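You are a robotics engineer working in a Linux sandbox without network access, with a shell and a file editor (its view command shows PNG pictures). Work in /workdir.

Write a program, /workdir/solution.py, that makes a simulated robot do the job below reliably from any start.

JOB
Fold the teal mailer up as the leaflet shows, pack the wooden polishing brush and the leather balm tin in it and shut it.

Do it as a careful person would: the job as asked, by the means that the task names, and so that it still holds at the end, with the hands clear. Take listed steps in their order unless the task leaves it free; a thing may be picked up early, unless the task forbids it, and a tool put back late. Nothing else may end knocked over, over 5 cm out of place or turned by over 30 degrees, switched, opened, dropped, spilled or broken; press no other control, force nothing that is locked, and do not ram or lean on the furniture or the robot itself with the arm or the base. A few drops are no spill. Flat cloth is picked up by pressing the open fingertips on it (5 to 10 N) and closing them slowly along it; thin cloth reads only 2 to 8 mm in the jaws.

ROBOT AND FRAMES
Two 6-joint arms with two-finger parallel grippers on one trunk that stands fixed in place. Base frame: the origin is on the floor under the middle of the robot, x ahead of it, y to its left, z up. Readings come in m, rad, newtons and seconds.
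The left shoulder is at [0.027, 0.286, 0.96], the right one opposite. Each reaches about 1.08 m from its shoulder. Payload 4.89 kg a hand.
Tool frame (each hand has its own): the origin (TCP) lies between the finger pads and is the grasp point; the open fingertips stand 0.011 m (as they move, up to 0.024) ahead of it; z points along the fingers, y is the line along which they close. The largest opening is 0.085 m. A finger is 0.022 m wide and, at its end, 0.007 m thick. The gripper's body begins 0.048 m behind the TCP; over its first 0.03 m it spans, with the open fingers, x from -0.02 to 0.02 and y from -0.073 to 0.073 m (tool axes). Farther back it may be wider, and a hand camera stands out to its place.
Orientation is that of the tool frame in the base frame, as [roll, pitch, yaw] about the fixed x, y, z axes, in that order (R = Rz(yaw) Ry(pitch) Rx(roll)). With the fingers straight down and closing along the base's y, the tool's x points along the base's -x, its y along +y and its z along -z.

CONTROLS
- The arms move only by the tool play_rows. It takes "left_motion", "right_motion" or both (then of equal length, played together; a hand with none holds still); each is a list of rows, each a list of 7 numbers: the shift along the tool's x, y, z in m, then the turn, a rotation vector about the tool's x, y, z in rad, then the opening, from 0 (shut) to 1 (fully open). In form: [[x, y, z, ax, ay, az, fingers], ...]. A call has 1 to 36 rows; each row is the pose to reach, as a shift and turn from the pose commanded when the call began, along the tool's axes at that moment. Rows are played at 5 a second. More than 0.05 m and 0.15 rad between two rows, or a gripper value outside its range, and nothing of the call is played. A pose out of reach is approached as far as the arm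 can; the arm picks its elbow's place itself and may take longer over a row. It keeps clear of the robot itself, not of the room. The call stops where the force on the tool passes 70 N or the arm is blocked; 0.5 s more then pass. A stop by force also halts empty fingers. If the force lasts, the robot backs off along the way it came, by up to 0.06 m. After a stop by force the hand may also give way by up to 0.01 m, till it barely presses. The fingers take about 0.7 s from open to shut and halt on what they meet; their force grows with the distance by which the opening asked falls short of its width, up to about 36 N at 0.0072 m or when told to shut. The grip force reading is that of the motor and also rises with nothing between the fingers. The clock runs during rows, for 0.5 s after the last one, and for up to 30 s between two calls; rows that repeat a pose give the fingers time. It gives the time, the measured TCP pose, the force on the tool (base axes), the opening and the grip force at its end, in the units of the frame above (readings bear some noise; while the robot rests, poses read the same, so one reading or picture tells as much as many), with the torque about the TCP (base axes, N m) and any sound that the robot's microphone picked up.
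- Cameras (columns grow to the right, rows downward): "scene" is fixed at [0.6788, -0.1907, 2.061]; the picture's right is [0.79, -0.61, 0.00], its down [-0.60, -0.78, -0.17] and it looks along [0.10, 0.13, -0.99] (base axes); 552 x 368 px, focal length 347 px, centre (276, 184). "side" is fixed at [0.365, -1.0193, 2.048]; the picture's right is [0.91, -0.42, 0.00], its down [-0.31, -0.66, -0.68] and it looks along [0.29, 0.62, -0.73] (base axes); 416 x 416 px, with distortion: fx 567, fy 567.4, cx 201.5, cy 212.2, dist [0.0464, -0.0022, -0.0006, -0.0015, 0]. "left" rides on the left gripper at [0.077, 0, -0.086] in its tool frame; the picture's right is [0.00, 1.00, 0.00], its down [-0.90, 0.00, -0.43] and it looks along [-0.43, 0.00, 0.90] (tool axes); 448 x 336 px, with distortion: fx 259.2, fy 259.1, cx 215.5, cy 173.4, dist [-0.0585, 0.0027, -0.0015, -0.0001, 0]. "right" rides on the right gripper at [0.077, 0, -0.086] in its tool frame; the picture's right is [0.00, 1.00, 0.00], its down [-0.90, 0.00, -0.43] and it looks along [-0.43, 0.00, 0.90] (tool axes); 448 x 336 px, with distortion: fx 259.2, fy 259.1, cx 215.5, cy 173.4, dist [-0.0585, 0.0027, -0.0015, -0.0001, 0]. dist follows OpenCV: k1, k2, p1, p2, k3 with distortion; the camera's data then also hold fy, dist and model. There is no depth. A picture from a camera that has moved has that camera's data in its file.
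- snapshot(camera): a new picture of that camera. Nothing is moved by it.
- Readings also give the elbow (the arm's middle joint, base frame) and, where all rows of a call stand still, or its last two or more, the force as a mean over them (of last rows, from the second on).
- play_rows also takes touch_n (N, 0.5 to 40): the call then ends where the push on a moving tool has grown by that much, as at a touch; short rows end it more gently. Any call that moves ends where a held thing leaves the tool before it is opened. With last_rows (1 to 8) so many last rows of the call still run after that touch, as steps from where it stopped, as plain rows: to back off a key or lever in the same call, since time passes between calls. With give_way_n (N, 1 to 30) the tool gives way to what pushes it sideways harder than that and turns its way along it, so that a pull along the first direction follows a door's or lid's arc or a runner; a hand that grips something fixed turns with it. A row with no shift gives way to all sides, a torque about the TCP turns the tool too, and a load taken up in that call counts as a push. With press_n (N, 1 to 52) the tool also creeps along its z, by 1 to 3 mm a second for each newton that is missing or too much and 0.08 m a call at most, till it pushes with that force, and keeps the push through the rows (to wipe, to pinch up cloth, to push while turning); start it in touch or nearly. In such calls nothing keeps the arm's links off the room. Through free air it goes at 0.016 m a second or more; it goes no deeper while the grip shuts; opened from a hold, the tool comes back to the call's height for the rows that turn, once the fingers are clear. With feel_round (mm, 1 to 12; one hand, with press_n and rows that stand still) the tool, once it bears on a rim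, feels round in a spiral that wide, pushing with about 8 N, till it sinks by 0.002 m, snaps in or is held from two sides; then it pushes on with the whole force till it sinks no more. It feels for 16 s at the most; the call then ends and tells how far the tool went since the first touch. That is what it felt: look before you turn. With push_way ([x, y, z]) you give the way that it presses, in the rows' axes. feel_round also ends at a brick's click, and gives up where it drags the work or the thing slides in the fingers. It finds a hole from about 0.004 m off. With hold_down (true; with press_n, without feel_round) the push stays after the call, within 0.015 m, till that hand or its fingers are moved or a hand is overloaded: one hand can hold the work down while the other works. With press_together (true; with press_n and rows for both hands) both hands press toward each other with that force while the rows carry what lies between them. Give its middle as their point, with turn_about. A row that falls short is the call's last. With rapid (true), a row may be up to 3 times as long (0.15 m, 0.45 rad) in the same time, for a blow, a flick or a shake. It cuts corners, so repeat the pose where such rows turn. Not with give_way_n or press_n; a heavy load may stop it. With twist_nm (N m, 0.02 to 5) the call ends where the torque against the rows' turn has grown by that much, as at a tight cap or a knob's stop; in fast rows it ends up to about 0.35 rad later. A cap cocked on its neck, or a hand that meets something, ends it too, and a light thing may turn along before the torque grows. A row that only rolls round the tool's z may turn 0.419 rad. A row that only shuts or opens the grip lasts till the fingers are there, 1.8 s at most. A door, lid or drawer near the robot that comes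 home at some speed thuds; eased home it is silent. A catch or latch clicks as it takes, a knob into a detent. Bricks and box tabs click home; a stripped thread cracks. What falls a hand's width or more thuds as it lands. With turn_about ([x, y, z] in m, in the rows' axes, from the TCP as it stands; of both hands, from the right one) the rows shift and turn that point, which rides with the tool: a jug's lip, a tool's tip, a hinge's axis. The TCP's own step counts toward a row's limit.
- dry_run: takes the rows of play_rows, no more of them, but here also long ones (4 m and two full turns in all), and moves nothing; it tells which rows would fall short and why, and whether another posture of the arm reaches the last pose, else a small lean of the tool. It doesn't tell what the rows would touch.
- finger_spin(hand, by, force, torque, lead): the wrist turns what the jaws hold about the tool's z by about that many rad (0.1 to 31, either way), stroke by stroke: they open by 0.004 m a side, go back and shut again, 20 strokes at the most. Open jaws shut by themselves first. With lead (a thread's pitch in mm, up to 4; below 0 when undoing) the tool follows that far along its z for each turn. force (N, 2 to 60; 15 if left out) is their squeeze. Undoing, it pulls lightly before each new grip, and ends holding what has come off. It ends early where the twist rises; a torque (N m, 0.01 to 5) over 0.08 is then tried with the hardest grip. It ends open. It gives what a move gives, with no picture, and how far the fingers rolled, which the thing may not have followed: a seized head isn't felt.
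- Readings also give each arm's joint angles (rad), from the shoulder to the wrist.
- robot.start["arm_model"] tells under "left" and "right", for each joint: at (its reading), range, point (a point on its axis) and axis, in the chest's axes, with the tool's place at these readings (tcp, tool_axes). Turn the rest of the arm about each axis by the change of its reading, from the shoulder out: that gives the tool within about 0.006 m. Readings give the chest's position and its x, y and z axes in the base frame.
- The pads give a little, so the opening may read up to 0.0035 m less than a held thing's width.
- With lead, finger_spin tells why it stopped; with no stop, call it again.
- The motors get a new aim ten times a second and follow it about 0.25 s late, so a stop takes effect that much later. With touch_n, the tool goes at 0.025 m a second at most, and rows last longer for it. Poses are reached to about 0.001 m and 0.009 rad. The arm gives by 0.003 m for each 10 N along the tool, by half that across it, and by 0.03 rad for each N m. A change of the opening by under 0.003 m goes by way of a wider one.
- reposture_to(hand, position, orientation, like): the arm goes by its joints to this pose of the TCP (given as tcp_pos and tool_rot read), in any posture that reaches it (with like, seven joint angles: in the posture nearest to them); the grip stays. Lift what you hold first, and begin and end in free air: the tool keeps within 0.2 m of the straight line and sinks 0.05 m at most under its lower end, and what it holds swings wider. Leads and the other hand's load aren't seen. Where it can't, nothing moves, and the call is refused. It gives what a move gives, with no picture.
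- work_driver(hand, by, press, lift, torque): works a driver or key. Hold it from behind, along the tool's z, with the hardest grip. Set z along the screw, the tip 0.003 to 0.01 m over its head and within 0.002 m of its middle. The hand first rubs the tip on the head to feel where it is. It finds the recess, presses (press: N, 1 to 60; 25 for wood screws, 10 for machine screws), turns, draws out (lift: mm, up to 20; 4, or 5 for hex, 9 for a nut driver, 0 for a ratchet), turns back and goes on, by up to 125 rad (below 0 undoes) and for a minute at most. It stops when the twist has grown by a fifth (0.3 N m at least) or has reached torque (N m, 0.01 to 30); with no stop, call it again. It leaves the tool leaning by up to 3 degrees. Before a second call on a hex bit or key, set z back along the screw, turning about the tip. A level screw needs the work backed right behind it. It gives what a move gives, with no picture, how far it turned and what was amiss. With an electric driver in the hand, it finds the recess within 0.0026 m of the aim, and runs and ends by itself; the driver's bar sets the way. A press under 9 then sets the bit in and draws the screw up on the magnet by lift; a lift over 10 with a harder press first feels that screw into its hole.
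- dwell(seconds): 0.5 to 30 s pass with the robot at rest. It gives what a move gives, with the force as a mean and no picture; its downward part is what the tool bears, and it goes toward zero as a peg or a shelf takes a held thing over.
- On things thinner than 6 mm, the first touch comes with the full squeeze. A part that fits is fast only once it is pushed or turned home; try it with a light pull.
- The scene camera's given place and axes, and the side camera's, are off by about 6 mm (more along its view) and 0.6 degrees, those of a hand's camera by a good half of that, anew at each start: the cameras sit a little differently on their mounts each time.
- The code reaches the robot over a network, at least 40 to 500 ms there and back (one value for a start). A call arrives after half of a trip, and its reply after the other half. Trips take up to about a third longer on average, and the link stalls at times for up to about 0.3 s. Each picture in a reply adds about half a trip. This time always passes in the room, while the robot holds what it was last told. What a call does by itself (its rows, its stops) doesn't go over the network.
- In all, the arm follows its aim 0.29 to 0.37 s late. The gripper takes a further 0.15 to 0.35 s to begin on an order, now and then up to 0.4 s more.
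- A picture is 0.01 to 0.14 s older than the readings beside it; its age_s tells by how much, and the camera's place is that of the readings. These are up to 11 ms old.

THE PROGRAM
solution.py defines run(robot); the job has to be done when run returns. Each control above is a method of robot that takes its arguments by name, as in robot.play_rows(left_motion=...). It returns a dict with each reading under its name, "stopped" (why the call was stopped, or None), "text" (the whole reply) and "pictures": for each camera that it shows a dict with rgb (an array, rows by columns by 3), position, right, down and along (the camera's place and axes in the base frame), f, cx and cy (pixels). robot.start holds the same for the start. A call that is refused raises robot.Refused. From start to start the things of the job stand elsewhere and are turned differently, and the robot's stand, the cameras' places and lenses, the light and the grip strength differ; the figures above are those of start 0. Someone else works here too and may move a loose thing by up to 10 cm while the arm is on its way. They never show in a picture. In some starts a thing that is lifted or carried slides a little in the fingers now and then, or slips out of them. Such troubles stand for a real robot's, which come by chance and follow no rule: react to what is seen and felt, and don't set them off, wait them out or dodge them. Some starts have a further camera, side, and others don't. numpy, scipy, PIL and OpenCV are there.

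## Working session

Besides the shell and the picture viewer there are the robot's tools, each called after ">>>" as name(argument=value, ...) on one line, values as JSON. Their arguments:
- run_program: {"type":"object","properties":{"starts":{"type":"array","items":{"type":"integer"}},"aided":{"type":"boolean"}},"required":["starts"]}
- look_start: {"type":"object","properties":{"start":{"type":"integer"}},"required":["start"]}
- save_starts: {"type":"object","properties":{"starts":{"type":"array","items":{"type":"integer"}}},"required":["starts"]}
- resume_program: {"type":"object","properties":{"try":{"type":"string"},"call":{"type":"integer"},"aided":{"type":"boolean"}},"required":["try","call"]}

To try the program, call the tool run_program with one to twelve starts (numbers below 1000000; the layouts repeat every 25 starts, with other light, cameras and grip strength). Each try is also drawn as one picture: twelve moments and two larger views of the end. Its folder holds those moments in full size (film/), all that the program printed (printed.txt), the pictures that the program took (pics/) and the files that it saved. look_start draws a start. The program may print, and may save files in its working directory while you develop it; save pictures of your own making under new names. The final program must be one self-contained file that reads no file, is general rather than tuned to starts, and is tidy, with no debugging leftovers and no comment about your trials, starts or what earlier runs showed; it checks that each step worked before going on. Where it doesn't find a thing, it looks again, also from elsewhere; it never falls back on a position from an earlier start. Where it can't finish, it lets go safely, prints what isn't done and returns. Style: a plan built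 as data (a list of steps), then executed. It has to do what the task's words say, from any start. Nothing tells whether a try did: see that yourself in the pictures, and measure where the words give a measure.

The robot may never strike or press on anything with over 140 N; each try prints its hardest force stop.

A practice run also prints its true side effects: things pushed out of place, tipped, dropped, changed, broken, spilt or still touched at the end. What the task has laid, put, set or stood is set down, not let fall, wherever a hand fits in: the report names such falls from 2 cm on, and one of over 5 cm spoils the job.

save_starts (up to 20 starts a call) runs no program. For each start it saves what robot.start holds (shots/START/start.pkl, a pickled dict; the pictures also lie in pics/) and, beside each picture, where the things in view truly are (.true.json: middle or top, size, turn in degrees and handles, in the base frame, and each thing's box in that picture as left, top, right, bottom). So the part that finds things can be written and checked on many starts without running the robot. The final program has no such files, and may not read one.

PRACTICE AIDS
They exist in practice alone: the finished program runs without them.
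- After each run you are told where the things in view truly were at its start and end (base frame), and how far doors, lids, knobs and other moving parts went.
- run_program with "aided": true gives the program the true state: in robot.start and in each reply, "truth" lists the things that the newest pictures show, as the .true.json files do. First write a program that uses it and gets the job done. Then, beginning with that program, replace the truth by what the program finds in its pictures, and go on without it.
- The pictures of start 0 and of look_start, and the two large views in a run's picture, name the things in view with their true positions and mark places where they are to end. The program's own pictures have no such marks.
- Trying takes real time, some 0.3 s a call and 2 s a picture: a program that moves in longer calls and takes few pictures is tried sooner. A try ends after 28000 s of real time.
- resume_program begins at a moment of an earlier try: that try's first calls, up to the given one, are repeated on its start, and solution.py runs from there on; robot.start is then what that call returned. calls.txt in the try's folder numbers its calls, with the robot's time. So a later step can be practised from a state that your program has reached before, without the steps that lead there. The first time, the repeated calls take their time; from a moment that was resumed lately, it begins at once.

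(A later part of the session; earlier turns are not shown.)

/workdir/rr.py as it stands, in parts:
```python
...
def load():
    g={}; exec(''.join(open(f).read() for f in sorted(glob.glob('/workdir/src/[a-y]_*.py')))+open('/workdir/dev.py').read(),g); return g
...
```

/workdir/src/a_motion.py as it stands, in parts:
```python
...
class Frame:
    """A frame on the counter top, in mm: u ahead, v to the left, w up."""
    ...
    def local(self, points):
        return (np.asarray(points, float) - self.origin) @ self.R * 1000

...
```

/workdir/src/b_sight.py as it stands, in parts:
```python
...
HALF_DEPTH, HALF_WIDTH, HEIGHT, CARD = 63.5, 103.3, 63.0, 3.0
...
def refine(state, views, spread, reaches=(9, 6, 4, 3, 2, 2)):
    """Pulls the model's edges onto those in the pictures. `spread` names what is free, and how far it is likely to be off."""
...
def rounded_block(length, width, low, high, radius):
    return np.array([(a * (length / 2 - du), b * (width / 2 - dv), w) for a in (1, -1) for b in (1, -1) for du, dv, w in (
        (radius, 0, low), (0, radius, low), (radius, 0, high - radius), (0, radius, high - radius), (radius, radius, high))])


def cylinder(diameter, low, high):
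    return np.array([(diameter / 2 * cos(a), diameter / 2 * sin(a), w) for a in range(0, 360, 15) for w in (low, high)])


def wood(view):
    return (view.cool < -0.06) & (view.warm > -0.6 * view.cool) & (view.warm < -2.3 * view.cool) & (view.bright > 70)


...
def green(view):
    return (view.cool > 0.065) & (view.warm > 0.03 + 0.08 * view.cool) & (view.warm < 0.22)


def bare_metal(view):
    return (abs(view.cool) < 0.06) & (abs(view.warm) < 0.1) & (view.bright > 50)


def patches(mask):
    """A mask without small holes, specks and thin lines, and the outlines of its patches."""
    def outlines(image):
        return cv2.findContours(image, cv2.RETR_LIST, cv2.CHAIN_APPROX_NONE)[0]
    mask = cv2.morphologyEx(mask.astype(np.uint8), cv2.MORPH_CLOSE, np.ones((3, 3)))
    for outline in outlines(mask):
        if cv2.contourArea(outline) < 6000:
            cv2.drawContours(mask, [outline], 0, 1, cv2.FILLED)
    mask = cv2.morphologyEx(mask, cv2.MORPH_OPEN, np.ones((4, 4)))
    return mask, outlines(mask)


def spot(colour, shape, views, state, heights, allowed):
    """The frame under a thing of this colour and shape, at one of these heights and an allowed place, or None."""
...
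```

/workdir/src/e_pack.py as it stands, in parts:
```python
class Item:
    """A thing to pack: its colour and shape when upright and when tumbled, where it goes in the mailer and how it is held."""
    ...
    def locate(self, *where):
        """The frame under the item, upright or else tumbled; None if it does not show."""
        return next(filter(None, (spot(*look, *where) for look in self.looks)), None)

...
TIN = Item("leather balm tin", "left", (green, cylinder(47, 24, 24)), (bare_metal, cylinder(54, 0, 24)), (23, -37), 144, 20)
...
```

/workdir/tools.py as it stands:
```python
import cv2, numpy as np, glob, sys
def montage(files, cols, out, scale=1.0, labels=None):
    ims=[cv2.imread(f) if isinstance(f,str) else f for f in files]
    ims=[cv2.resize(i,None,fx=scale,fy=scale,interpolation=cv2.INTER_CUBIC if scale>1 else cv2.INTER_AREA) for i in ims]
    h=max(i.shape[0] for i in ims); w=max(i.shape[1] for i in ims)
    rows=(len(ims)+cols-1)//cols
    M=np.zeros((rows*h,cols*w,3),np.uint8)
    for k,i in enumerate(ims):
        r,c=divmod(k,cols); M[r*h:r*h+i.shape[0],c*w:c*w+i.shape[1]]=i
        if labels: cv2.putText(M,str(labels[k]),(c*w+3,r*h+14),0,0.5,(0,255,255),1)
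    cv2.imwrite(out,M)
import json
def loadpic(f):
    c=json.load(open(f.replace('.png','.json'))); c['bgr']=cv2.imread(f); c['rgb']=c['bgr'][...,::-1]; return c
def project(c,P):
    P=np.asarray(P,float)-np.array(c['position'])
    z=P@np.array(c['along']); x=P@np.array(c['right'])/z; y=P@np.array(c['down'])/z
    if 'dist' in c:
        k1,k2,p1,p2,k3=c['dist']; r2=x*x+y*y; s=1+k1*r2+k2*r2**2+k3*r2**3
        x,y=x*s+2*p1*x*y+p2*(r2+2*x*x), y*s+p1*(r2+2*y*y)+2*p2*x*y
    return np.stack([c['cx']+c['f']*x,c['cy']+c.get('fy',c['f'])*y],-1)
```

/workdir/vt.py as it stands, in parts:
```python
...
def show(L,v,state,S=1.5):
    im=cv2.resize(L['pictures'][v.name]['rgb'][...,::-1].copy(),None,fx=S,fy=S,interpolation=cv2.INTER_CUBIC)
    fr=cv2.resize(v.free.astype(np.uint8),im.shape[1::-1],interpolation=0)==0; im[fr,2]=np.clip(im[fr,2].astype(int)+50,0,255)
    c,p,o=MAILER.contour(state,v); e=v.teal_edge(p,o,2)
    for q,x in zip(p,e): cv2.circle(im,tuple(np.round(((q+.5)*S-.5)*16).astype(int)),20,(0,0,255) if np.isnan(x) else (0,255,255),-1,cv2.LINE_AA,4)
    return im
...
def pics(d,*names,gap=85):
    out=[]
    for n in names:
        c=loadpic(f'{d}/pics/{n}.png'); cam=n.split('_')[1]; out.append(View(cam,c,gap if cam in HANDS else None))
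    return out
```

```bash
cd /workdir; cat src/e_pack.py src/f_job.py src/g_plan.py
```

```text
class Item:
    """A thing to pack: its colour and shape when upright and when tumbled, where it goes in the mailer and how it is held."""

    def __init__(self, name, hand, upright, tumbled, place, camera, lean):
        self.name, self.hand, self.looks, self.body = name, hand, (upright, tumbled), tumbled[1]
        self.length, self.width, self.height = np.ptp(self.body, axis=0)
        self.place, self.camera, self.lean = place, camera, lean

    def locate(self, *where):
        """The frame under the item, upright or else tumbled; None if it does not show."""
        return next(filter(None, (spot(*look, *where) for look in self.looks)), None)

    def grip(self, frame, gap, back=0.0):
        """The hand's pose on the item that lies in `frame`, raised by `back`: straight up at first, then along the fingers."""
        ahead = (self.length - self.width) * 0.08 - max(0, back - 36) * np.tan(np.radians(self.lean))
        return frame.pose((ahead, 0, self.height - 14 + back), 180, (-self.lean, 0), gap)

    def nearest(self, frame, yaw):
        """Of the frames that describe the item as it lies in `frame`, the one whose yaw is nearest to this."""
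        turn = (frame.yaw - yaw + 90) % 180 - 90 if self.length > self.width else 0
        return Frame(*frame.origin, yaw + turn)

    def packed(self, box):
        return Frame(*box.world((*self.place, CARD)), box.yaw + self.camera - 180)


BRUSH = Item("wooden polishing brush", "right", (wood, rounded_block(110, 32, 19, 29, 4)),
             (wood_or_bristles, rounded_block(110, 32, 0, 29, 4)), (4, 24), 232, 15)
TIN = Item("leather balm tin", "left", (green, cylinder(47, 24, 24)), (bare_metal, cylinder(54, 0, 24)), (23, -37), 144, 20)


def lies_well(item, frame, box):
    """Whether the item lies below the mailer's rim and clear of where the flap and the wings come down."""
    u, v, w = box.local(frame.world(item.body)).T
    return u.min() > -54 and u.max() < 65 and abs(v).max() < 88 and w.max() < HEIGHT - 8


def shove_aside(job, hand):
    """Draws the mailer toward this hand's side by the inside of its wall, away from a thing that lies against it."""
    job.hands.one(hand, [job.box.pose((-8, v, w), 180, (-20, 0), side=SIDE[hand])
                         for v, w in ((60, 170), (60, 48), (85, 48), (160, 48), (140, 52), (140, 170))], step=20)
    job.look()


def pick(job, item):
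    """Finds the item on the counter, takes aim from close by and grips it."""
    hands, hand = job.hands, item.hand
    frame = job.find(item)
    u, v, _ = job.box.local(frame.origin)
    if abs(u) < HALF_DEPTH + 70 and abs(v) < HALF_WIDTH + 75:
        shove_aside(job, "right" if v > 0 else "left")
        frame = job.find(item)
    for back in (150, 70, 70, 70, 70):
        aimed = item.nearest(frame, job.edge.yaw)
        hands.one(hand, [item.grip(aimed, JAWS, back)])
        frame = item.locate(job.views(hand), job.state, [job.state["z"]], job.on_counter)
        if frame is None:
            raise Failed(f"the {item.name} is not where it was")
        job.log_item(item, frame, back)
        if back < 100 and np.linalg.norm(frame.origin - aimed.origin) < 0.008:
            break
    frame, wide = item.nearest(frame, aimed.yaw), item.width + 26
    grip = item.grip(frame, item.width)
    hands.one(hand, [item.grip(frame, wide, 70), item.grip(frame, wide, 32)])
    if hands.one(hand, [(*grip[:2], wide)], step=5, touch_n=10):
        raise Failed(f"a finger met something beside the {item.name}")
    hands.one(hand, [shut(grip)] * 2)
    job.log('gripped')
    if abs(hands.width(hand) - item.width + 2) > 6:
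        raise Failed(f"the {item.name} is not squarely in the jaws")
    hands.carrying = True
    hands.one(hand, [shut(lifted(grip, 15))])


def put(job, item):
    """Carries the item in over the rim and lowers it till it touches the floor."""
    hands, hand, goal = job.hands, item.hand, item.packed(job.box)

    def carried(u, v, w):
        return shut(item.grip(Frame(*job.box.world((u, SIDE[hand] * v, w)), goal.yaw), item.width))

    def above(height):
        return shut(item.grip(goal, item.width, height))
    hands.one(hand, [carried(0, 215, 15), carried(-30, 190, HEIGHT + 18), carried(-30, 60, HEIGHT + 18),
                     above(HEIGHT + 12), above(36), above(18)])
    job.log('over')
    if hands.width(hand) < item.width - 10:
        raise Failed(f"the {item.name} has slipped out")
    hands.one(hand, [above(-7)], step=2, touch_n=4)
    job.log('down')
    p, R, _ = hands.aim[hand]
    hands.carrying = False
    hands.one(hand, [(p, R, item.width + 7)] * 2)
    job.log('open')
    hands.one(hand, [item.grip(goal, item.width + 7, 30), item.grip(goal, item.width + 7, 100), clear_of_lid(job, hand)])
    job.log('out')


def clear_of_lid(job, hand):
    return job.box.pose((-80, 180, 170), 180, (-15, 0), job.hands.aim[hand][2], side=SIDE[hand])


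def slide_into_place(job, item, frame):
    """Presses the fingertips on an item that has fallen into the mailer and draws it to its place."""
    hands, hand, goal = job.hands, item.hand, item.packed(job.box)
    top = Frame(*frame.world((0, 0, item.height)), goal.yaw)

    def above(place, back):
        return place.pose((-back * np.tan(np.radians(item.lean)) * (back > 50), 0, back), 180, (-item.lean, 0), 0, (PAD, 0))
    leave = hold_by_rim(job, OTHER[hand], [above(top, 120), above(top, 20)])
    if hands.one(hand, [above(top, CARD + 15 - job.box.local(top.origin)[2])], step=4, touch_n=3):
        job.log('on item')
        p, R, _ = hands.aim[hand]
        hands.one(hand, [(p + (goal.origin - frame.origin) * [1, 1, 0], R, 0)], step=4, press_n=5)
        job.log('slid')
    p, R, _ = hands.aim[hand]
    hands.one(hand, [(p - R[:, 2] * 0.1, R, 0), clear_of_lid(job, hand)])
    hands.one(OTHER[hand], leave)


def pack(job, item):
    hands, frame = job.hands, job.packed(item)
    if frame:
        return slide_into_place(job, item, frame)
    try:
        pick(job, item)
        put(job, item)
    except Failed:
        if hands.carrying and (hands.width(item.hand) < item.width - 10 or "left the tool" in (hands.reply["stopped"] or "")):
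            p, R, _ = hands.aim[item.hand]
            hands.carrying = False
            hands.one(item.hand, [(p - R[:, 2] * 0.11, R, item.width)])
            hands.trail = []
        raise


def check_packed(job, item):
    job.peer(OVERHEAD)
    frame = job.packed(item)
    return [] if frame and lies_well(item, frame, job.box) else [f"the {item.name} does not lie well in the mailer"]


TABLE_HEIGHT = 760.0    # where the search for the counter's height begins, mm
WORK_SIDE = -35.0       # the mailer is folded this far to the left of the robot's middle, mm
OVERVIEW = ((-110, 120, 280), 140, (-23, 19))     # where the hands wait and watch: place, camera's bearing, lean
OVERHEAD = ((-45, 95, 250), 90, (0, 5))           # from here the whole floor shows
SIDELONG = ((0, 220, 120), 90, (0, 45))           # from here the lid shows edge on
SURVEY = (((0, 120, 230), 90, (0, 10)), ((-10, 140, 230), 220, (0, 0)), OVERVIEW)


class Job:
    """What the robot knows of the mailer, the counter and its cameras, and its ways of finding out."""

    def __init__(self, robot):
        self.robot, self.hands = robot, Hands(robot)
        self.state = {**dict.fromkeys(["x", "y", "yaw", *MAILER.names], 0.0), "z": TABLE_HEIGHT}
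        self.edge = None
        self.sights = []

    @property
    def box(self):
        return Frame(*(self.state[key] / 1000 for key in "xyz"), self.state["yaw"])

    @box.setter
    def box(self, frame):
        self.state.update(x=frame.origin[0] * 1000, y=frame.origin[1] * 1000, yaw=frame.yaw)

    def station(self, depth, beside=None):
        """The place square to the counter's edge and this far behind it."""
        return Frame(*self.edge.world((depth, self.edge.local(beside.origin)[1] if beside else WORK_SIDE, 0)), self.edge.yaw)

    def over_floor(self, point):
        u, v, _ = self.box.local(point)
        return abs(u) < HALF_DEPTH and abs(v) < HALF_WIDTH

    def within_reach(self, point):
        u, v, _ = self.edge.local(point)
        return 0 < u < 480 and abs(v) < 600

    def on_counter(self, point):
        return self.within_reach(point) and not self.over_floor(point)

    def views(self, *names):
        return [View(name, self.robot.snapshot(camera=name)["pictures"][name], self.hands.width(name) if name in HANDS else None)
                for name in names]

    def stand(self, place, camera, lean):
        """Brings both open hands to mirrored posts above the mailer."""
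        frame = Frame(*self.box.origin, 0)
        self.hands.move(**{hand: [frame.pose(place, camera, lean, JAWS, side=SIDE[hand])] for hand in HANDS})
        self.hands.trail = [dict(self.hands.aim)]

    def peer(self, post):
        """Takes pictures from this post, then stands back."""
        self.stand(*post)
        self.sights = self.views(*HANDS)
        if post != OVERVIEW:
            self.stand(*OVERVIEW)

    def look(self, result=None):
        """Stands back and sees how the mailer is now; `result` is what the last step should have changed."""
        for _ in range(3):
            self.peer(OVERVIEW)
            state = track(self.state, self.sights, result or {})
            self.log_look(state, result)
            if agreement(state, self.sights) > 0.6:
                self.state = state
                return
            self.state = search(self.state, self.views("scene"), self.state["yaw"] + np.arange(-60, 61, 15))
            if not self.within_reach(self.box.origin):
                break
        raise Failed("the mailer does not show as it should")

    def glance(self):
        """Whether the mailer still lies where it was seen, judged from where the hands are."""
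        views = self.views(*HANDS)
        seen = refine(self.state, views, {"x": 10, "y": 10, "yaw": 5})
        dprint('   glance', round(agreement(seen, views), 2), [round(seen[k] - self.state[k], 1) for k in ("x", "y", "yaw")])
        return agreement(seen, views) > 0.45 and all(abs(seen[key] - self.state[key]) < 3 for key in ("x", "y", "yaw"))

    def packed(self, item):
        """Where the last look shows the item in the mailer, or None."""
        return item.locate(self.sights, self.state, self.state["z"] + np.arange(CARD, HEIGHT + 5, 10), self.over_floor)

    def find(self, item):
        """Looks for the item on the counter: from afar, then with its hand from several posts."""
        frame = spot(*item.looks[0], self.views("scene"), self.state, [self.state["z"]], self.on_counter)
        for u, v in ((40, 290), (130, 420), (-60, 220), (-60, 420)):
            if frame is None:
                post = Frame(*self.box.origin, 0).pose((u, v, 300), 180, (0, 0), JAWS, side=SIDE[item.hand])
                self.hands.one(item.hand, [post])
                frame = item.locate(self.views(item.hand), self.state, [self.state["z"]], self.on_counter)
        if frame is None:
            raise Failed(f"the {item.name} is nowhere to be seen")
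        return frame


def spot_sheet(job):
    """Finds the flat mailer roughly, taking the arms out of the way if they hide it."""
    for aside in (None, 400, 560):
        if aside:
            stance = Frame(0.45, 0, 1.15, 0)
            job.hands.move(**{hand: [stance.pose((0, aside, 0), 180, (-20, 0), JAWS, side=SIDE[hand])] for hand in HANDS})
        for name in ("scene", *HANDS):
            views = job.views(name)
            state = search(job.state, views, range(-180, 180, 15), z=40)
            state = refine(state, views, {"x": 50, "y": 50, "z": 50, "yaw": 20})
            found, due = evidence(state, views).sum(1)
            if found > max(120, 0.6 * due):
                return state
    raise Failed("the mailer is nowhere to be seen")


def feel_height(job):
    """The counter's height, from a light touch on the card (mm)."""
    hands = job.hands
    hands.one("left", [job.box.pose((0, 30, w), 180) for w in (40, 12)])
    for w in (-2, -6, -10):
        hands.one("left", [job.box.pose((0, 30, w), 180)], step=5)
        hands.wait(0.5)
        if hands.force("left")[2] > 6:
            height = hands.measured("left")[0][2] * 1000 - tip_reach(0) - CARD + 0.5
            hands.one("left", [job.box.pose((0, 60, 100), 180)])
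            return height
    raise Failed("the fingers did not meet the mailer")


def survey(job):
    """Views the flat mailer from all sides. Its known shape tells how the cameras sit."""
    job.state = spot_sheet(job)
    views = []
    for post in SURVEY:
        job.stand(*post)
        views += job.views(*HANDS)
    state = climb(job.state, lambda trial: overlap(trial, views), {"x": 16, "y": 16, "z": 8, "yaw": 4})
    state = refine(state, views, {"x": 50, "y": 50, "z": 20, "yaw": 20})
    views += job.views("scene")
    spread = {(name, k): (2.5 if k < 3 else 0.25) * (1 if name in HANDS else 2.5) for name in (*HANDS, "scene") for k in range(6)}
    spread.update(x=50, y=50, yaw=20)
    state = refine(state, views, {**spread, "z": 20}, (9, 9, 6, 4, 3, 2, 2))
    dprint('survey', {k: round(float(state[k]), 1) for k in ("x", "y", "z", "yaw")}, [round(float(agreement(state, [v])), 2) for v in views])
    if min(agreement(state, [view]) for view in views[:-1]) < 0.7:
        raise Failed("the views of the mailer do not agree")
    job.state = state
    job.state = refine({**state, "z": feel_height(job)}, views, spread, (3, 2, 2))
    job.edge = counter_edge(job.state, views)
    dprint('edge', job.edge.origin, job.edge.yaw)


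def bring(job, depth, slack, turn):
    """Slides the mailer till it lies `depth` behind the counter's edge and square to it, within `slack` mm and `turn` degrees."""
    for _ in range(5):
        u, v, _ = job.edge.local(job.box.origin)
        askew = abs(job.box.yaw - job.edge.yaw)
        if abs(u - depth) < slack and askew < turn and (abs(v - WORK_SIDE) < 30 or job.state["back wall"] > 30):
            return
        if job.state["front wall"] < 30:
            square_up(job, depth)
        elif u - depth > max(slack / 2, 5 * (askew - turn)):
            draw_forward(job, "right", depth)
        else:
            push_back(job, "right", max(depth, u + 5 * askew + 10))
        job.look()
    raise Failed("the mailer would not slide into place")


class Step(NamedTuple):
    what: str
    action: Callable
    arguments: tuple = ()
    station: tuple = ()     # where the mailer has to lie first: depth behind the edge, slack (mm), slack (degrees)
    result: dict = {}       # the crease angles that the step leaves
    slack: float = 16.0     # how many degrees these may fall short
    check: Callable = None  # a closer look, with the same arguments; it returns what is amiss


def ears(side, angle):
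    return {f"{side} front ear": angle, f"{side} back ear": angle}


def side_wall(side, outer, top, inner):
    return {f"{side} outer wall": outer, f"{side} wall top": top, f"{side} inner wall": inner}


PLAN = [
    Step("find the mailer", survey),
    Step("raise the back wall", raise_back_wall, (), (66, 7, 4), {"back wall": 77}),
    Step("raise the front wall", raise_front_wall, (), (66, 25, 20), {"front wall": 79}),
    Step("fold the right ears in", fold_ears, ("right",), (66, 40, 22), ears("right", 80)),
    Step("fold the left ears in", fold_ears, ("left",), (66, 40, 22), ears("left", 80)),
    Step("crease the left side wall", crease_side, ("left",), (32, 4, 2), side_wall("left", 52, 20, 13)),
    Step("lock the left side wall", lock_side, ("left",), (32, 30, 10),
         {"front wall": 89, "back wall": 86, **ears("left", 90), **side_wall("left", 90, 93, 87)}),
    Step("lock the right side wall", lock_side, ("right",), (32, 9, 4), {**ears("right", 90), **side_wall("right", 90, 93, 87)}),
    Step("fold the left wing in", fold_wing, ("left",), (78, 12, 6), {"left wing": 101}, 11),
    Step("fold the right wing in", fold_wing, ("right",), (78, 25, 12), {"right wing": 101}, 11),
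    Step("crease the tuck flap", fold_tuck_flap, ("right",), (78, 25, 12), {"tuck flap": 44}, 10),
    Step("pack the polishing brush", pack, (BRUSH,), (78, 35, 15), check=check_packed),
    Step("pack the balm tin", pack, (TIN,), (78, 35, 15), check=check_packed),
    Step("shut the lid", shut_lid, ("right",), (78, 30, 15), {"back wall": 91, "lid": 91, "tuck flap": 88}, check=check_lid),
]
TRIES = 5


def shortfall(job, step):
    """What the last look shows to be missing from the step's result."""
    folds = [f"the {name} stands at {job.state[name]:.0f} degrees" for name, angle in step.result.items()
             if job.state[name] < angle - step.slack]
    return folds or (step.check(job, *step.arguments) if step.check else [])


def perform(job, step):
    """Does the step and checks it, several times if need be. True if it is done."""
    for _ in range(TRIES):
        troubles = []
        try:
            if step.station:
                bring(job, *step.station)
            step.action(job, *step.arguments)
        except (Failed, job.robot.Refused) as trouble:
            troubles.append(str(trouble))
            job.hands.retrace()
        if job.edge:
            job.look(step.result)
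            missing = shortfall(job, step)
            if not missing:
                return True
            troubles += missing
        print(f"Trying to {step.what}: {'; '.join(troubles)}.")
    return False


def run(robot):
    job, left_to_do = Job(robot), list(PLAN)
    try:
        while left_to_do and perform(job, left_to_do[0]):
            left_to_do.pop(0)
    except (Failed, robot.Refused) as trouble:
        print(f"Stopping: {trouble}.")
    if left_to_do:
        print("Not done: " + ", ".join(step.what for step in left_to_do) + ".")
    else:
        print("The mailer is folded, packed and shut.")
```

```bash
cd /workdir; cat vt.py; ls runs | tail -5; ls runs/035* | head -30; sed -n 1,60p t32.py
```

```text
import pickle,glob,numpy as np,cv2,time,json
from rr import load
from tools import montage
g=load(); globals().update({k:v for k,v in g.items() if not k.startswith('__')})
TN={n:'teal mailer '+n.replace('wing','lid wing') for n in MAILER.names}
def look(d,k,cams=('left','right')):
    L=pickle.load(open(f'{d}/look{k:02d}.pkl','rb'))
    return L,[View(c,p,(0 if L['tag']=='glance' else 85) if c in HANDS else None) for c,p in L['pictures'].items() if c in cams]
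def tstate(T):
    m=T['teal mailer']; s=dict(x=m['centre'][0]*1000,y=m['centre'][1]*1000,z=820.,yaw=m['yaw']+90.)
    s.update({n:T[t]['now'] for n,t in TN.items() if t in T and n!='base'}); return s
def show(L,v,state,S=1.5):
    im=cv2.resize(L['pictures'][v.name]['rgb'][...,::-1].copy(),None,fx=S,fy=S,interpolation=cv2.INTER_CUBIC)
    fr=cv2.resize(v.free.astype(np.uint8),im.shape[1::-1],interpolation=0)==0; im[fr,2]=np.clip(im[fr,2].astype(int)+50,0,255)
    c,p,o=MAILER.contour(state,v); e=v.teal_edge(p,o,2)
    for q,x in zip(p,e): cv2.circle(im,tuple(np.round(((q+.5)*S-.5)*16).astype(int)),20,(0,0,255) if np.isnan(x) else (0,255,255),-1,cv2.LINE_AA,4)
    return im
from tools import loadpic
def pics(d,*names,gap=85):
    out=[]
    for n in names:
        c=loadpic(f'{d}/pics/{n}.png'); cam=n.split('_')[1]; out.append(View(cam,c,gap if cam in HANDS else None))
    return out
035_start19
035_start21
035_start7
035_start8
035_start9
runs/035_start0:
calls.txt
film
film.png
log.txt
pics
printed.txt
solution.py
state01.pkl
state02.pkl
state03.pkl
state04.pkl
state05.pkl
state06.pkl
state07.pkl
state08.pkl
state09.pkl
state10.pkl
state11.pkl
state12.pkl
state13.pkl
state14.pkl
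state15.pkl
state16.pkl
state17.pkl
state18.pkl
state19.pkl
state20.pkl
state21.pkl
state22.pkl
exec(open('t31.py').read().split('for x,y,yaw in')[0])
j=J(675,-45,0); mv=H.move
def move(s,left=None,right=None,**o):
    for b in right or []:
        mv(s,right=[b]); print(j.box.local(b[0]).round(),round(s.q['right'][3],2),end=' | ')
    if left: mv(s,left=left)
    print()
H.move=move
shut_lid(j,'right')
```

```bash
cd /workdir; for s in 7 8 21 12 0 19; do echo "== $s"; cat runs/035_start$s/printed.txt | cut -c1-200; ls runs/035_start$s/pics | tail -22 | tr '\n' ' '; echo; done; cat inj.py; cat rr.py; cat tools.py
```

```text
== 7
Trying to pack the polishing brush: injected; the wooden polishing brush does not lie well in the mailer.
Trying to pack the balm tin: injected; the leather balm tin does not lie well in the mailer.
Trying to pack the balm tin: the leather balm tin does not lie well in the mailer.
Trying to pack the balm tin: the leather balm tin does not lie well in the mailer.
Trying to pack the balm tin: the leather balm tin is nowhere to be seen; the leather balm tin does not lie well in the mailer.
Trying to pack the balm tin: the leather balm tin is nowhere to be seen; the leather balm tin does not lie well in the mailer.
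Not done: pack the balm tin, shut the lid.
301_left.json 301_left.png 302_right.json 302_right.png 304_scene.json 304_scene.png 306_left.json 306_left.png 308_left.json 308_left.png 310_left.json 310_left.png 312_left.json 312_left.png 316_left.json 316_left.png 317_right.json 317_right.png 319_left.json 319_left.png 320_right.json 320_right.png 
== 8
Trying to pack the polishing brush: injected; the wooden polishing brush does not lie well in the mailer.
Trying to pack the balm tin: injected; the leather balm tin does not lie well in the mailer.
Trying to pack the balm tin: the leather balm tin is nowhere to be seen; the leather balm tin does not lie well in the mailer.
Trying to pack the balm tin: the leather balm tin is nowhere to be seen; the leather balm tin does not lie well in the mailer.
Trying to pack the balm tin: the leather balm tin is nowhere to be seen; the leather balm tin does not lie well in the mailer.
Trying to pack the balm tin: the leather balm tin is nowhere to be seen; the leather balm tin does not lie well in the mailer.
Not done: pack the balm tin, shut the lid.
311_left.json 311_left.png 312_right.json 312_right.png 314_scene.json 314_scene.png 316_left.json 316_left.png 318_left.json 318_left.png 320_left.json 320_left.png 322_left.json 322_left.png 326_left.json 326_left.png 327_right.json 327_right.png 329_left.json 329_left.png 330_right.json 330_right.png 
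== 21
Trying to pack the polishing brush: injected; the wooden polishing brush does not lie well in the mailer.
Trying to pack the balm tin: injected; the leather balm tin does not lie well in the mailer.
Trying to pack the balm tin: the leather balm tin does not lie well in the mailer.
Trying to pack the balm tin: the leather balm tin is nowhere to be seen; the leather balm tin does not lie well in the mailer.
Trying to pack the balm tin: the leather balm tin is nowhere to be seen; the leather balm tin does not lie well in the mailer.
Trying to pack the balm tin: the leather balm tin is nowhere to be seen; the leather balm tin does not lie well in the mailer.
Not done: pack the balm tin, shut the lid.
306_left.json 306_left.png 307_right.json 307_right.png 309_scene.json 309_scene.png 311_left.json 311_left.png 313_left.json 313_left.png 315_left.json 315_left.png 317_left.json 317_left.png 321_left.json 321_left.png 322_right.json 322_right.png 324_left.json 324_left.png 325_right.json 325_right.png 
== 12
Trying to pack the polishing brush: injected; the wooden polishing brush does not lie well in the mailer.
Trying to shut the lid: the lid stands at 38 degrees; the tuck flap stands at 64 degrees.
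The mailer is folded, packed and shut.
237_left.json 237_left.png 247_left.json 247_left.png 248_right.json 248_right.png 250_left.json 250_left.png 251_right.json 251_right.png 264_left.json 264_left.png 265_right.json 265_right.png 277_left.json 277_left.png 278_right.json 278_right.png 280_left.json 280_left.png 281_right.json 281_right.png 
== 0
Trying to pack the polishing brush: injected; the wooden polishing brush does not lie well in the mailer.
Trying to pack the polishing brush: the wooden polishing brush does not lie well in the mailer.
Trying to pack the polishing brush: the wooden polishing brush does not lie well in the mailer.
Trying to pack the polishing brush: the wooden polishing brush does not lie well in the mailer.
Trying to pack the balm tin: injected; the leather balm tin does not lie well in the mailer.
Trying to pack the balm tin: the leather balm tin does not lie well in the mailer.
Trying to pack the balm tin: the leather balm tin does not lie well in the mailer.
Trying to pack the balm tin: the leather balm tin does not lie well in the mailer.
Trying to pack the balm tin: the leather balm tin does not lie well in the mailer.
Not done: pack the balm tin, shut the lid.
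331_right.json 331_right.png 333_left.json 333_left.png 334_right.json 334_right.png 345_left.json 345_left.png 346_right.json 346_right.png 348_left.json 348_left.png 349_right.json 349_right.png 359_left.json 359_left.png 360_right.json 360_right.png 362_left.json 362_left.png 363_right.json 363_right.png 
== 19
Trying to pack the polishing brush: injected; the wooden polishing brush does not lie well in the mailer.
Trying to pack the balm tin: injected; the leather balm tin does not lie well in the mailer.
Trying to pack the balm tin: the leather balm tin is not where it was; the leather balm tin does not lie well in the mailer.
Trying to pack the balm tin: the leather balm tin is not where it was; the leather balm tin does not lie well in the mailer.
Trying to pack the balm tin: the leather balm tin is not where it was; the leather balm tin does not lie well in the mailer.
Trying to pack the balm tin: the leather balm tin is not where it was; the leather balm tin does not lie well in the mailer.
Not done: pack the balm tin, shut the lid.
321_right.json 321_right.png 323_scene.json 323_scene.png 325_left.json 325_left.png 327_left.json 327_left.png 329_left.json 329_left.png 331_left.json 331_left.png 333_left.json 333_left.png 337_left.json 337_left.png 338_right.json 338_right.png 340_left.json 340_left.png 341_right.json 341_right.png 

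_put,_shut,_done=put,shut_lid,set()
def _item(job,item):
    t=_truth(job.hands.reply).get(item.name)
    return t and (job.box.local(t['centre']).round().tolist(), {k:v for k,v in t.items() if k in('yaw','tilt')})
def put(job,item):
    if item.name in _done: return _put(job,item)
    _done.add(item.name)
    rng=np.random.default_rng(int(job.robot.start['left_tcp_pos'][0]*1e4)+len(item.name)); s=rng.uniform(0,1)
    hands, hand, goal = job.hands, item.hand, item.packed(job.box)
    def carried(u, v, w): return shut(item.grip(Frame(*job.box.world((u, SIDE[hand] * v, w)), goal.yaw), item.width))
    way=[carried(0, 215, 15), carried(-30, 190, HEIGHT + 18)]
    if s<0.75: way+=[carried(-30,170-110*s/0.75,HEIGHT+18)]
    else: way+=[carried(-30,60,HEIGHT+18),blend(carried(-30,60,HEIGHT+18),shut(item.grip(goal,item.width,HEIGHT+15)),(s-.75)/.25)]
    hands.one(hand,way,step=35)
    hands.carrying=False
    p,R,_=hands.aim[hand]
    hands.one(hand,[(p,R,item.width+6)]*3)
    hands.one(hand,[(p-R[:,2]*.11,R,item.width)]); hands.trail=[]
    dprint('INJECT drop',item.name,round(s,2),job.box.local(p).round())
    raise Failed('injected')
def bad_lid(job,hand):
    if 'lid' in _done: return _shut(job,hand)
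    _done.add('lid')
    if int(job.robot.start['left_tcp_pos'][1]*1e4)%3==0:
        one=job.hands.one; n=[0]
        def cut(h,poses,**o):
            if h==hand:
                n[0]+=1
                if n[0]==5: poses=poses[:1]
            return one(h,poses,**o)
        mv=job.hands.move
        def mv2(left=None,right=None,**o):
            if n[0]>=5 and left and right: right=[lifted(job.hands.aim['right'],80)]
            return mv(left,right,**o)
        job.hands.one=cut; job.hands.move=mv2
        try: _shut(job,hand)
        finally: del job.hands.one, job.hands.move
        job.log('INJECT ajar'); return
    def at(lid,behind=0):
        u,w=HINGE+swing(180-lid,108,behind+1.5+7*sin(lid))
        return job.box.pose((u,-10,w),90,(-5,0),0,side=SIDE[hand])
    leave=hold_by_rim(job,OTHER[hand],[lifted(at(95,15),110),at(95,15)])
    job.hands.one(hand,[at(a) for a in range(90,12,-8)])
    job.log('INJECT lid')
    job.hands.one(hand,[at(a) for a in range(20,70,10)]+[lifted(at(60),60)])
    job.hands.one(OTHER[hand],leave)
PLAN[-1]=PLAN[-1]._replace(action=bad_lid)
_packed=Job.packed
def _pk(job,item):
    f=_packed(job,item); dprint('   packed',item.name,f and (job.box.local(f.origin).round().tolist(),round(f.yaw-job.box.yaw)),'TRUE',_item(job,item)); return f
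Job.packed=_pk
import glob,pickle,copy,numpy as np,mujoco
from rep import Rep
def load():
    g={}; exec(''.join(open(f).read() for f in sorted(glob.glob('/workdir/src/[a-y]_*.py')))+open('/workdir/dev.py').read(),g); return g
def save(r,name):
    d={k:copy.deepcopy(getattr(r,k)) for k in ('mx','set','cmd','lag','g','gt','lock','q')}; d.update(qpos=r.d.qpos.copy(),eq=r.d.eq_active.copy(),t=r.d.time); pickle.dump(d,open(f'/workdir/v/{name}.pk','wb'))
def restore(name,**kw):
    r=Rep(**kw); d=pickle.load(open(f'/workdir/v/{name}.pk','rb')); r.d.qpos[:]=d.pop('qpos'); r.d.eq_active[:]=d.pop('eq'); r.d.time=d.pop('t'); r.d.qvel[:]=0
    for k,v in d.items(): setattr(r,k,v)
    am=r.start['arm_model']; r.start=r.dwell(.2); r.start['arm_model']=am; r.report(); return r
def job(r,g,pic=True):
    j=g['DevJob'](r); j.pic=pic
    for h in ('left','right'): j.hands.aim[h]=(*r.cmd[h],r.gt[h]*85)
    return j
def boxed(x=.624,y=-.04,yaw=0,**kw):
    r=Rep(box=(x,y,yaw),**kw)
    for n,(q,mx) in {'front wall':(89.5,136),'back wall':(88,136),'ear':(90,157),'outer':(90,96),'top':(90,94),'inner':(90,110)}.items():
        for i,k in enumerate(r.names):
            if n in k: r.d.qpos[r.qa[i]]=np.radians(q); r.mx[i]=np.radians(mx); r.set[i]=.58*np.radians(mx)
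    r.d.eq_active[:]=1; r.lock={'left':True,'right':True}
    am=r.start['arm_model']; r.start=r.dwell(.5); r.start['arm_model']=am; r.report(); return r
import cv2, numpy as np, glob, sys
def montage(files, cols, out, scale=1.0, labels=None):
    ims=[cv2.imread(f) if isinstance(f,str) else f for f in files]
    ims=[cv2.resize(i,None,fx=scale,fy=scale,interpolation=cv2.INTER_CUBIC if scale>1 else cv2.INTER_AREA) for i in ims]
    h=max(i.shape[0] for i in ims); w=max(i.shape[1] for i in ims)
    rows=(len(ims)+cols-1)//cols
    M=np.zeros((rows*h,cols*w,3),np.uint8)
    for k,i in enumerate(ims):
        r,c=divmod(k,cols); M[r*h:r*h+i.shape[0],c*w:c*w+i.shape[1]]=i
        if labels: cv2.putText(M,str(labels[k]),(c*w+3,r*h+14),0,0.5,(0,255,255),1)
    cv2.imwrite(out,M)
import json
def loadpic(f):
    c=json.load(open(f.replace('.png','.json'))); c['bgr']=cv2.imread(f); c['rgb']=c['bgr'][...,::-1]; return c
def project(c,P):
    P=np.asarray(P,float)-np.array(c['position'])
    z=P@np.array(c['along']); x=P@np.array(c['right'])/z; y=P@np.array(c['down'])/z
    if 'dist' in c:
        k1,k2,p1,p2,k3=c['dist']; r2=x*x+y*y; s=1+k1*r2+k2*r2**2+k3*r2**3
        x,y=x*s+2*p1*x*y+p2*(r2+2*x*x), y*s+p1*(r2+2*y*y)+2*p2*x*y
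    return np.stack([c['cx']+c['f']*x,c['cy']+c.get('fy',c['f'])*y],-1)
```

```bash
cd /workdir; python3 - <<'E'
from tools import montage
f=['runs/035_start7/pics/319_left.png','runs/035_start8/pics/329_left.png','runs/035_start21/pics/324_left.png','runs/035_start7/pics/320_right.png','runs/035_start8/pics/330_right.png','runs/035_start21/pics/325_right.png','runs/035_start0/pics/362_left.png','runs/035_start19/pics/333_left.png','runs/035_start12/pics/250_left.png']
montage(f,3,'v/m.png',1.0)
E
grep -h "packed" runs/035_start{7,8,21,12,0,19}/log.txt | grep tin | cut -c1-150 | uniq
```

```text
   packed leather balm tin None TRUE ([98.0, 299.0, 12.0], {'yaw': -100.0, 'tilt': 0})
   packed leather balm tin ([-25.0, 66.0, 13.0], 38) TRUE ([-27.0, 75.0, 30.0], {'yaw': -171.0, 'tilt': 81})
   packed leather balm tin ([-29.0, 66.0, 23.0], 175) TRUE ([-27.0, 66.0, 30.0], {'yaw': 179.0, 'tilt': 98})
   packed leather balm tin None TRUE ([-36.0, 41.0, 28.0], {'yaw': 147.0, 'tilt': 142})
   packed leather balm tin None TRUE ([-36.0, 43.0, 28.0], {'yaw': 147.0, 'tilt': 142})
   packed leather balm tin ([-32.0, 42.0, 3.0], 127) TRUE ([-36.0, 41.0, 28.0], {'yaw': 147.0, 'tilt': 142})
   packed leather balm tin None TRUE ([97.0, 307.0, 12.0], {'yaw': -85.0, 'tilt': 0})
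   packed leather balm tin None TRUE ([-34.0, 61.0, 30.0], {'yaw': -124.0, 'tilt': 98})
   packed leather balm tin None TRUE ([99.0, 247.0, 12.0], {'yaw': -101.0, 'tilt': 0})
   packed leather balm tin ([-5.0, 15.0, 33.0], 3) TRUE ([-5.0, 15.0, 44.0], {'yaw': -143.0, 'tilt': 0})
   packed leather balm tin None TRUE ([19.0, -19.0, 30.0], {'yaw': -139.0, 'tilt': 81})
   packed leather balm tin None TRUE ([133.0, 316.0, 12.0], {'yaw': -79.0, 'tilt': 0})
   packed leather balm tin ([33.0, -25.0, 23.0], 62) TRUE ([41.0, -22.0, 30.0], {'yaw': -100.0, 'tilt': 132})
   packed leather balm tin None TRUE ([103.0, 314.0, 12.0], {'yaw': -93.0, 'tilt': 0})
   packed leather balm tin None TRUE ([-35.0, 136.0, 12.0], {'yaw': -136.0, 'tilt': 0})
   packed leather balm tin ([19.0, -38.0, 33.0], 111) TRUE ([19.0, -37.0, 47.0], {'yaw': -158.0, 'tilt': 0})
   packed leather balm tin ([23.0, -37.0, 33.0], 111) TRUE ([23.0, -36.0, 47.0], {'yaw': -158.0, 'tilt': 0})
   packed leather balm tin ([23.0, -36.0, 33.0], 96) TRUE ([23.0, -36.0, 47.0], {'yaw': -158.0, 'tilt': 0})
   packed leather balm tin ([24.0, -37.0, 33.0], 89) TRUE ([25.0, -37.0, 47.0], {'yaw': -158.0, 'tilt': 0})
   packed leather balm tin None TRUE ([63.0, 241.0, 12.0], {'yaw': -65.0, 'tilt': 0})
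   packed leather balm tin None TRUE ([-25.0, 236.0, 12.0], {'yaw': 83.0, 'tilt': 180})
   packed leather balm tin None TRUE ([-24.0, 236.0, 12.0], {'yaw': 83.0, 'tilt': 180})
```

View /workdir/v/m.png

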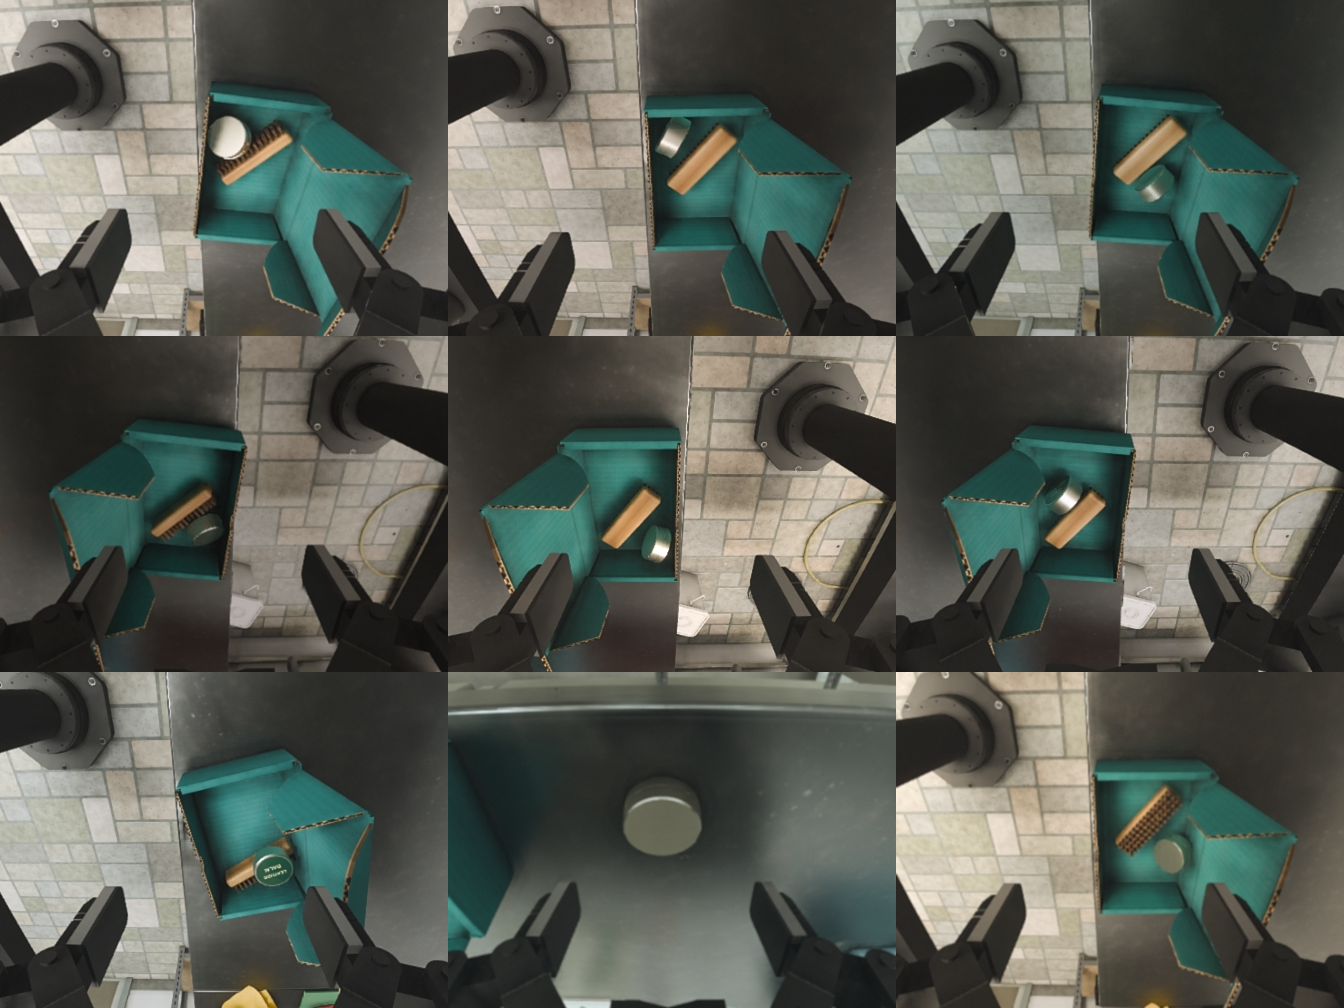

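```bash
cd /workdir; cp -r src src_old4; cat > t33.py <<'E'
from vt import *
import os,re
def metal_or_green(view): return bare_metal(view)|green(view)
EDGE=cylinder(54,-12,12)[:,[0,2,1]]+[0,0,27]
for d in sorted(glob.glob('runs/03[45]_start*')):
    # overhead pictures: find by camera pose
    sts=sorted(glob.glob(d+'/state*.pkl')); st=pickle.load(open(sts[-1],'rb'))['state']
    out=[]
    names=sorted(os.path.basename(f)[:-4] for f in glob.glob(d+'/pics/*_left.png'))
    for n in names:
        c=json.load(open(f'{d}/pics/{n}.json')); r=f'{int(n[:3])+1:03d}_right'
        if not os.path.exists(f'{d}/pics/{r}.png') or c['along'][2]>-0.8 or abs(c['along'][0])>0.08 or int(n[:3])<100: continue
        vs=pics(d,n,r)
        s=refine(st,vs,{'x':30,'y':30,'yaw':15})
        box=Frame(*(s[k]/1000 for k in 'xyz'),s['yaw'])
        ok=lambda p:(abs(box.local(p)[:2])<[HALF_DEPTH,HALF_WIDTH]).all()
        hs=s['z']+np.arange(CARD,HEIGHT+5,10)
        res=[spot(*l,vs,s,h,ok) for l,h in ((TIN.looks[0],hs),(TIN.looks[1],hs),((bare_metal,EDGE),hs[:1]),((metal_or_green,EDGE),hs[:1]))]
        out.append(n[:3]+':'+'|'.join('-' if f is None else ','.join(map(str,box.local(f.origin).round().astype(int))) for f in res))
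    print(d[5:],' '.join(out))
E
python3 t33.py
```

```text
034_start0 210:-|-|-|- 221:-|-|-|- 232:-|-|-|- 241:-|-|-|-
034_start1 210:-|-|-|- 228:-|-|-|- 239:-|-|-|- 255:-|-|-|- 271:-|-|-|- 286:-|-|-|- 301:-|-|-|-
034_start12 204:-|-|-|- 212:-|-|-|- 220:-|-|-|- 228:-|-|-|-
034_start19 205:-|-|-|- 220:-|-|-|- 236:-|-|-|- 252:-|-|-|-
034_start21 206:-|-|-|- 215:-|-|-|- 224:-|-|-|- 233:-|-|-|-
034_start22 195:-|-|-|- 213:-|-|-|- 228:-|-|-|- 246:-|-|-|-
034_start5 209:-|-|-|- 227:-|-|-|- 244:-|-|-|- 262:20,-38,3|-|-|-
034_start7 205:-|-|-|- 218:-|-|-|- 236:-|-|-|- 250:-|-|-|- 267:-|-26,50,13|-|- 283:-|-26,51,13|-|- 298:-|-26,50,13|-|-
034_start9 208:-|-|-|- 219:-|-|-|- 230:-|-|-|- 241:-|-|-|-
035_start0 216:-|-|-|- 231:-|-|-|- 246:-|-|-|- 260:-|-|-|- 274:-|-|-|- 293:-|-|-|- 319:19,-38,33|-|-|- 333:23,-36,33|-|-|- 348:23,-36,33|-|-|- 362:25,-37,33|-|-|-
035_start12 205:-|-|-|- 226:-|-|-|- 250:-|29,-24,23|30,-20,3|32,-21,3
035_start17 210:-|-|-|- 225:-|-|-|- 245:-33,59,3|-|-|- 260:-21,39,3|-|-|-
035_start19 209:-|-|-|- 239:-|-|-|- 258:-|-|-|- 279:-|-|-|- 300:-|-|-|- 320:-|-|-|- 340:-|-|-|-
035_start21 209:-|-|-|- 237:-|-|-|- 256:-5,15,33|-|-|- 270:-|-|10,-17,3|11,-17,3 288:-|-|9,-19,3|12,-17,3 306:-|-|11,-17,3|11,-17,3 324:-|-|10,-18,3|12,-17,3
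035_start7 207:-|-|-|- 233:-|-|-|- 253:-24,66,13|-|-|-29,74,3 268:-|-29,66,23|-28,65,3|-27,65,3 283:-|-|-|-37,41,3 301:-|-|-|-37,40,3 319:-32,43,3|-|-|-36,41,3
035_start8 223:-|-|-|- 237:-|-|-|- 257:-|-|-|-38,62,3 275:-|-|-38,63,3|- 293:-|-|-|-37,62,3 311:-|-|-37,63,3|-38,62,3 329:-|-|-|-36,62,3
035_start9 211:-|-|-|- 225:-|-|-|- 240:-|-|-|- 274:-|63,1,3|-|-
```

```bash
cd /workdir; grep "packed" runs/035_start9/log.txt | cut -c1-150 | uniq; cat runs/035_start9/printed.txt | cut -c1-220; sed -i 's/((bare_metal,EDGE),hs\[:1\]),((metal_or_green,EDGE),hs\[:1\])/((metal_or_green,EDGE),hs),/; s/(TIN.looks\[0\],hs),(TIN.looks\[1\],hs),//' t33.py; python3 t33.py | sed 's/ [0-9]*:-//g'
```

```text
   packed wooden polishing brush None TRUE ([110.0, -325.0, 14.0], {'yaw': -78.0, 'tilt': 0})
   packed wooden polishing brush ([-38.0, -50.0, 63.0], 58) TRUE ([-33.0, -72.0, 53.0], {'yaw': -19.0, 'tilt': 62})
   packed wooden polishing brush ([-5.0, -53.0, 3.0], 18) TRUE ([-5.0, -59.0, 19.0], {'yaw': -74.0, 'tilt': 90})
   packed wooden polishing brush ([3.0, -47.0, 3.0], 17) TRUE ([4.0, -52.0, 19.0], {'yaw': -71.0, 'tilt': 81})
   packed leather balm tin None TRUE ([94.0, 358.0, 12.0], {'yaw': -65.0, 'tilt': 0})
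   packed leather balm tin ([-29.0, 48.0, 3.0], 136) TRUE ([-29.0, 46.0, 15.0], {'yaw': 104.0, 'tilt': 180})
   packed leather balm tin ([1.0, 0.0, 3.0], -6) TRUE ([2.0, -1.0, 15.0], {'yaw': 104.0, 'tilt': 180})
Trying to pack the polishing brush: injected; the wooden polishing brush does not lie well in the mailer.
Trying to pack the polishing brush: the wooden polishing brush does not lie well in the mailer.
Trying to pack the balm tin: injected; the leather balm tin does not lie well in the mailer.
Trying to shut the lid: the lid stands at 36 degrees; the tuck flap stands at 64 degrees.
Trying to shut the lid: the lid stands 17 degrees ajar.
Trying to shut the lid: the lid stands 16 degrees ajar.
Trying to shut the lid: the lid stands at 72 degrees.
Trying to shut the lid: the lid stands at 75 degrees.
Not done: shut the lid.
034_start0
034_start1
034_start12
034_start19
034_start21
034_start22
034_start5 262:17,-41,13
034_start731,-3,6332,7,5332,3,53
034_start9
035_start0 319:7,-53,63 333:10,-52,63 348:11,-53,63 362:11,-54,63
035_start12 250:32,-21,3
035_start1734,63,1331,-9,63
035_start19
035_start2112,20,53 270:10,-18,13 288:10,-19,13 306:9,-21,13 324:12,-17,3
035_start729,74,329,70,2337,41,337,40,336,41,3
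035_start838,62,337,62,338,62,3
035_start9 274:60,0,13
```

```bash
cd /workdir; python3 - <<'E'
import re
def sub(f,a,b):
    s=open(f).read(); assert s.count(a)==1,(f,a,s.count(a)); open(f,'w').write(s.replace(a,b))
sub('src/b_sight.py','''def patches(mask):''','''def metal_or_green(view):
    return bare_metal(view) | green(view)


def patches(mask):''')
sub('src/b_sight.py','''def wood(view):''','''def on_edge(shape):
    """The shape turned a quarter turn about its u axis, standing on the same spot."""
    u, v, w = shape.T
    return np.c_[u, w - w.mean(), v - v.min()]


def wood(view):''')
sub('src/e_pack.py','''    """A thing to pack: its colour and shape when upright and when tumbled, where it goes in the mailer and how it is held."""

    def __init__(self, name, hand, upright, tumbled, place, camera, lean):
        self.name, self.hand, self.looks, self.body = name, hand, (upright, tumbled), tumbled[1]
        self.length, self.width, self.height = np.ptp(self.body, axis=0)
''','''    """A thing to pack: its body, its looks (colour and shape; upright first), its place in the mailer and how it is held."""

    def __init__(self, name, hand, body, looks, place, camera, lean):
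        self.name, self.hand, self.body, self.looks = name, hand, body, looks
        self.length, self.width, self.height = np.ptp(body, axis=0)
''')
sub('src/e_pack.py','''BRUSH = Item("wooden polishing brush", "right", (wood, rounded_block(110, 32, 19, 29, 4)),
             (wood_or_bristles, rounded_block(110, 32, 0, 29, 4)), (4, 24), 232, 15)
TIN = Item("leather balm tin", "left", (green, cylinder(47, 24, 24)), (bare_metal, cylinder(54, 0, 24)), (23, -37), 144, 20)
''','''BRUSH_BODY, TIN_BODY = rounded_block(110, 32, 0, 29, 4), cylinder(54, 0, 24)
BRUSH = Item("wooden polishing brush", "right", BRUSH_BODY,
             [(wood, rounded_block(110, 32, 19, 29, 4)), (wood_or_bristles, BRUSH_BODY)], (4, 24), 232, 15)
TIN = Item("leather balm tin", "left", TIN_BODY,
           [(green, cylinder(47, 24, 24)), (bare_metal, TIN_BODY), (metal_or_green, on_edge(TIN_BODY))], (23, -37), 144, 20)
''')
sub('src/e_pack.py','''    def locate(self, *where):
        """The frame under the item, upright or else tumbled; None if it does not show."""
        return next(filter(None, (spot(*look, *where) for look in self.looks)), None)
''','''    def locate(self, *where):
        """The frame under the item, upright or, once it has been lifted, tumbled too; None if it does not show."""
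        return next(filter(None, (spot(*look, *where) for look in self.looks)), None)
''')
E
grep -n "locate\|\.packed(" src/*.py
```

```text
src/e_pack.py:11:    def locate(self, *where):
src/e_pack.py:60:        frame = item.locate(job.views(hand), job.state, [job.state["z"]], job.on_counter)
src/e_pack.py:81:    hands, hand, goal = job.hands, item.hand, item.packed(job.box)
src/e_pack.py:109:    hands, hand, goal = job.hands, item.hand, item.packed(job.box)
src/e_pack.py:126:    hands, frame = job.hands, job.packed(item)
src/e_pack.py:143:    frame = job.packed(item)
src/f_job.py:83:        return item.locate(self.sights, self.state, self.state["z"] + np.arange(CARD, HEIGHT + 5, 10), self.over_floor)
src/f_job.py:92:                frame = item.locate(self.views(item.hand), self.state, [self.state["z"]], self.on_counter)
```

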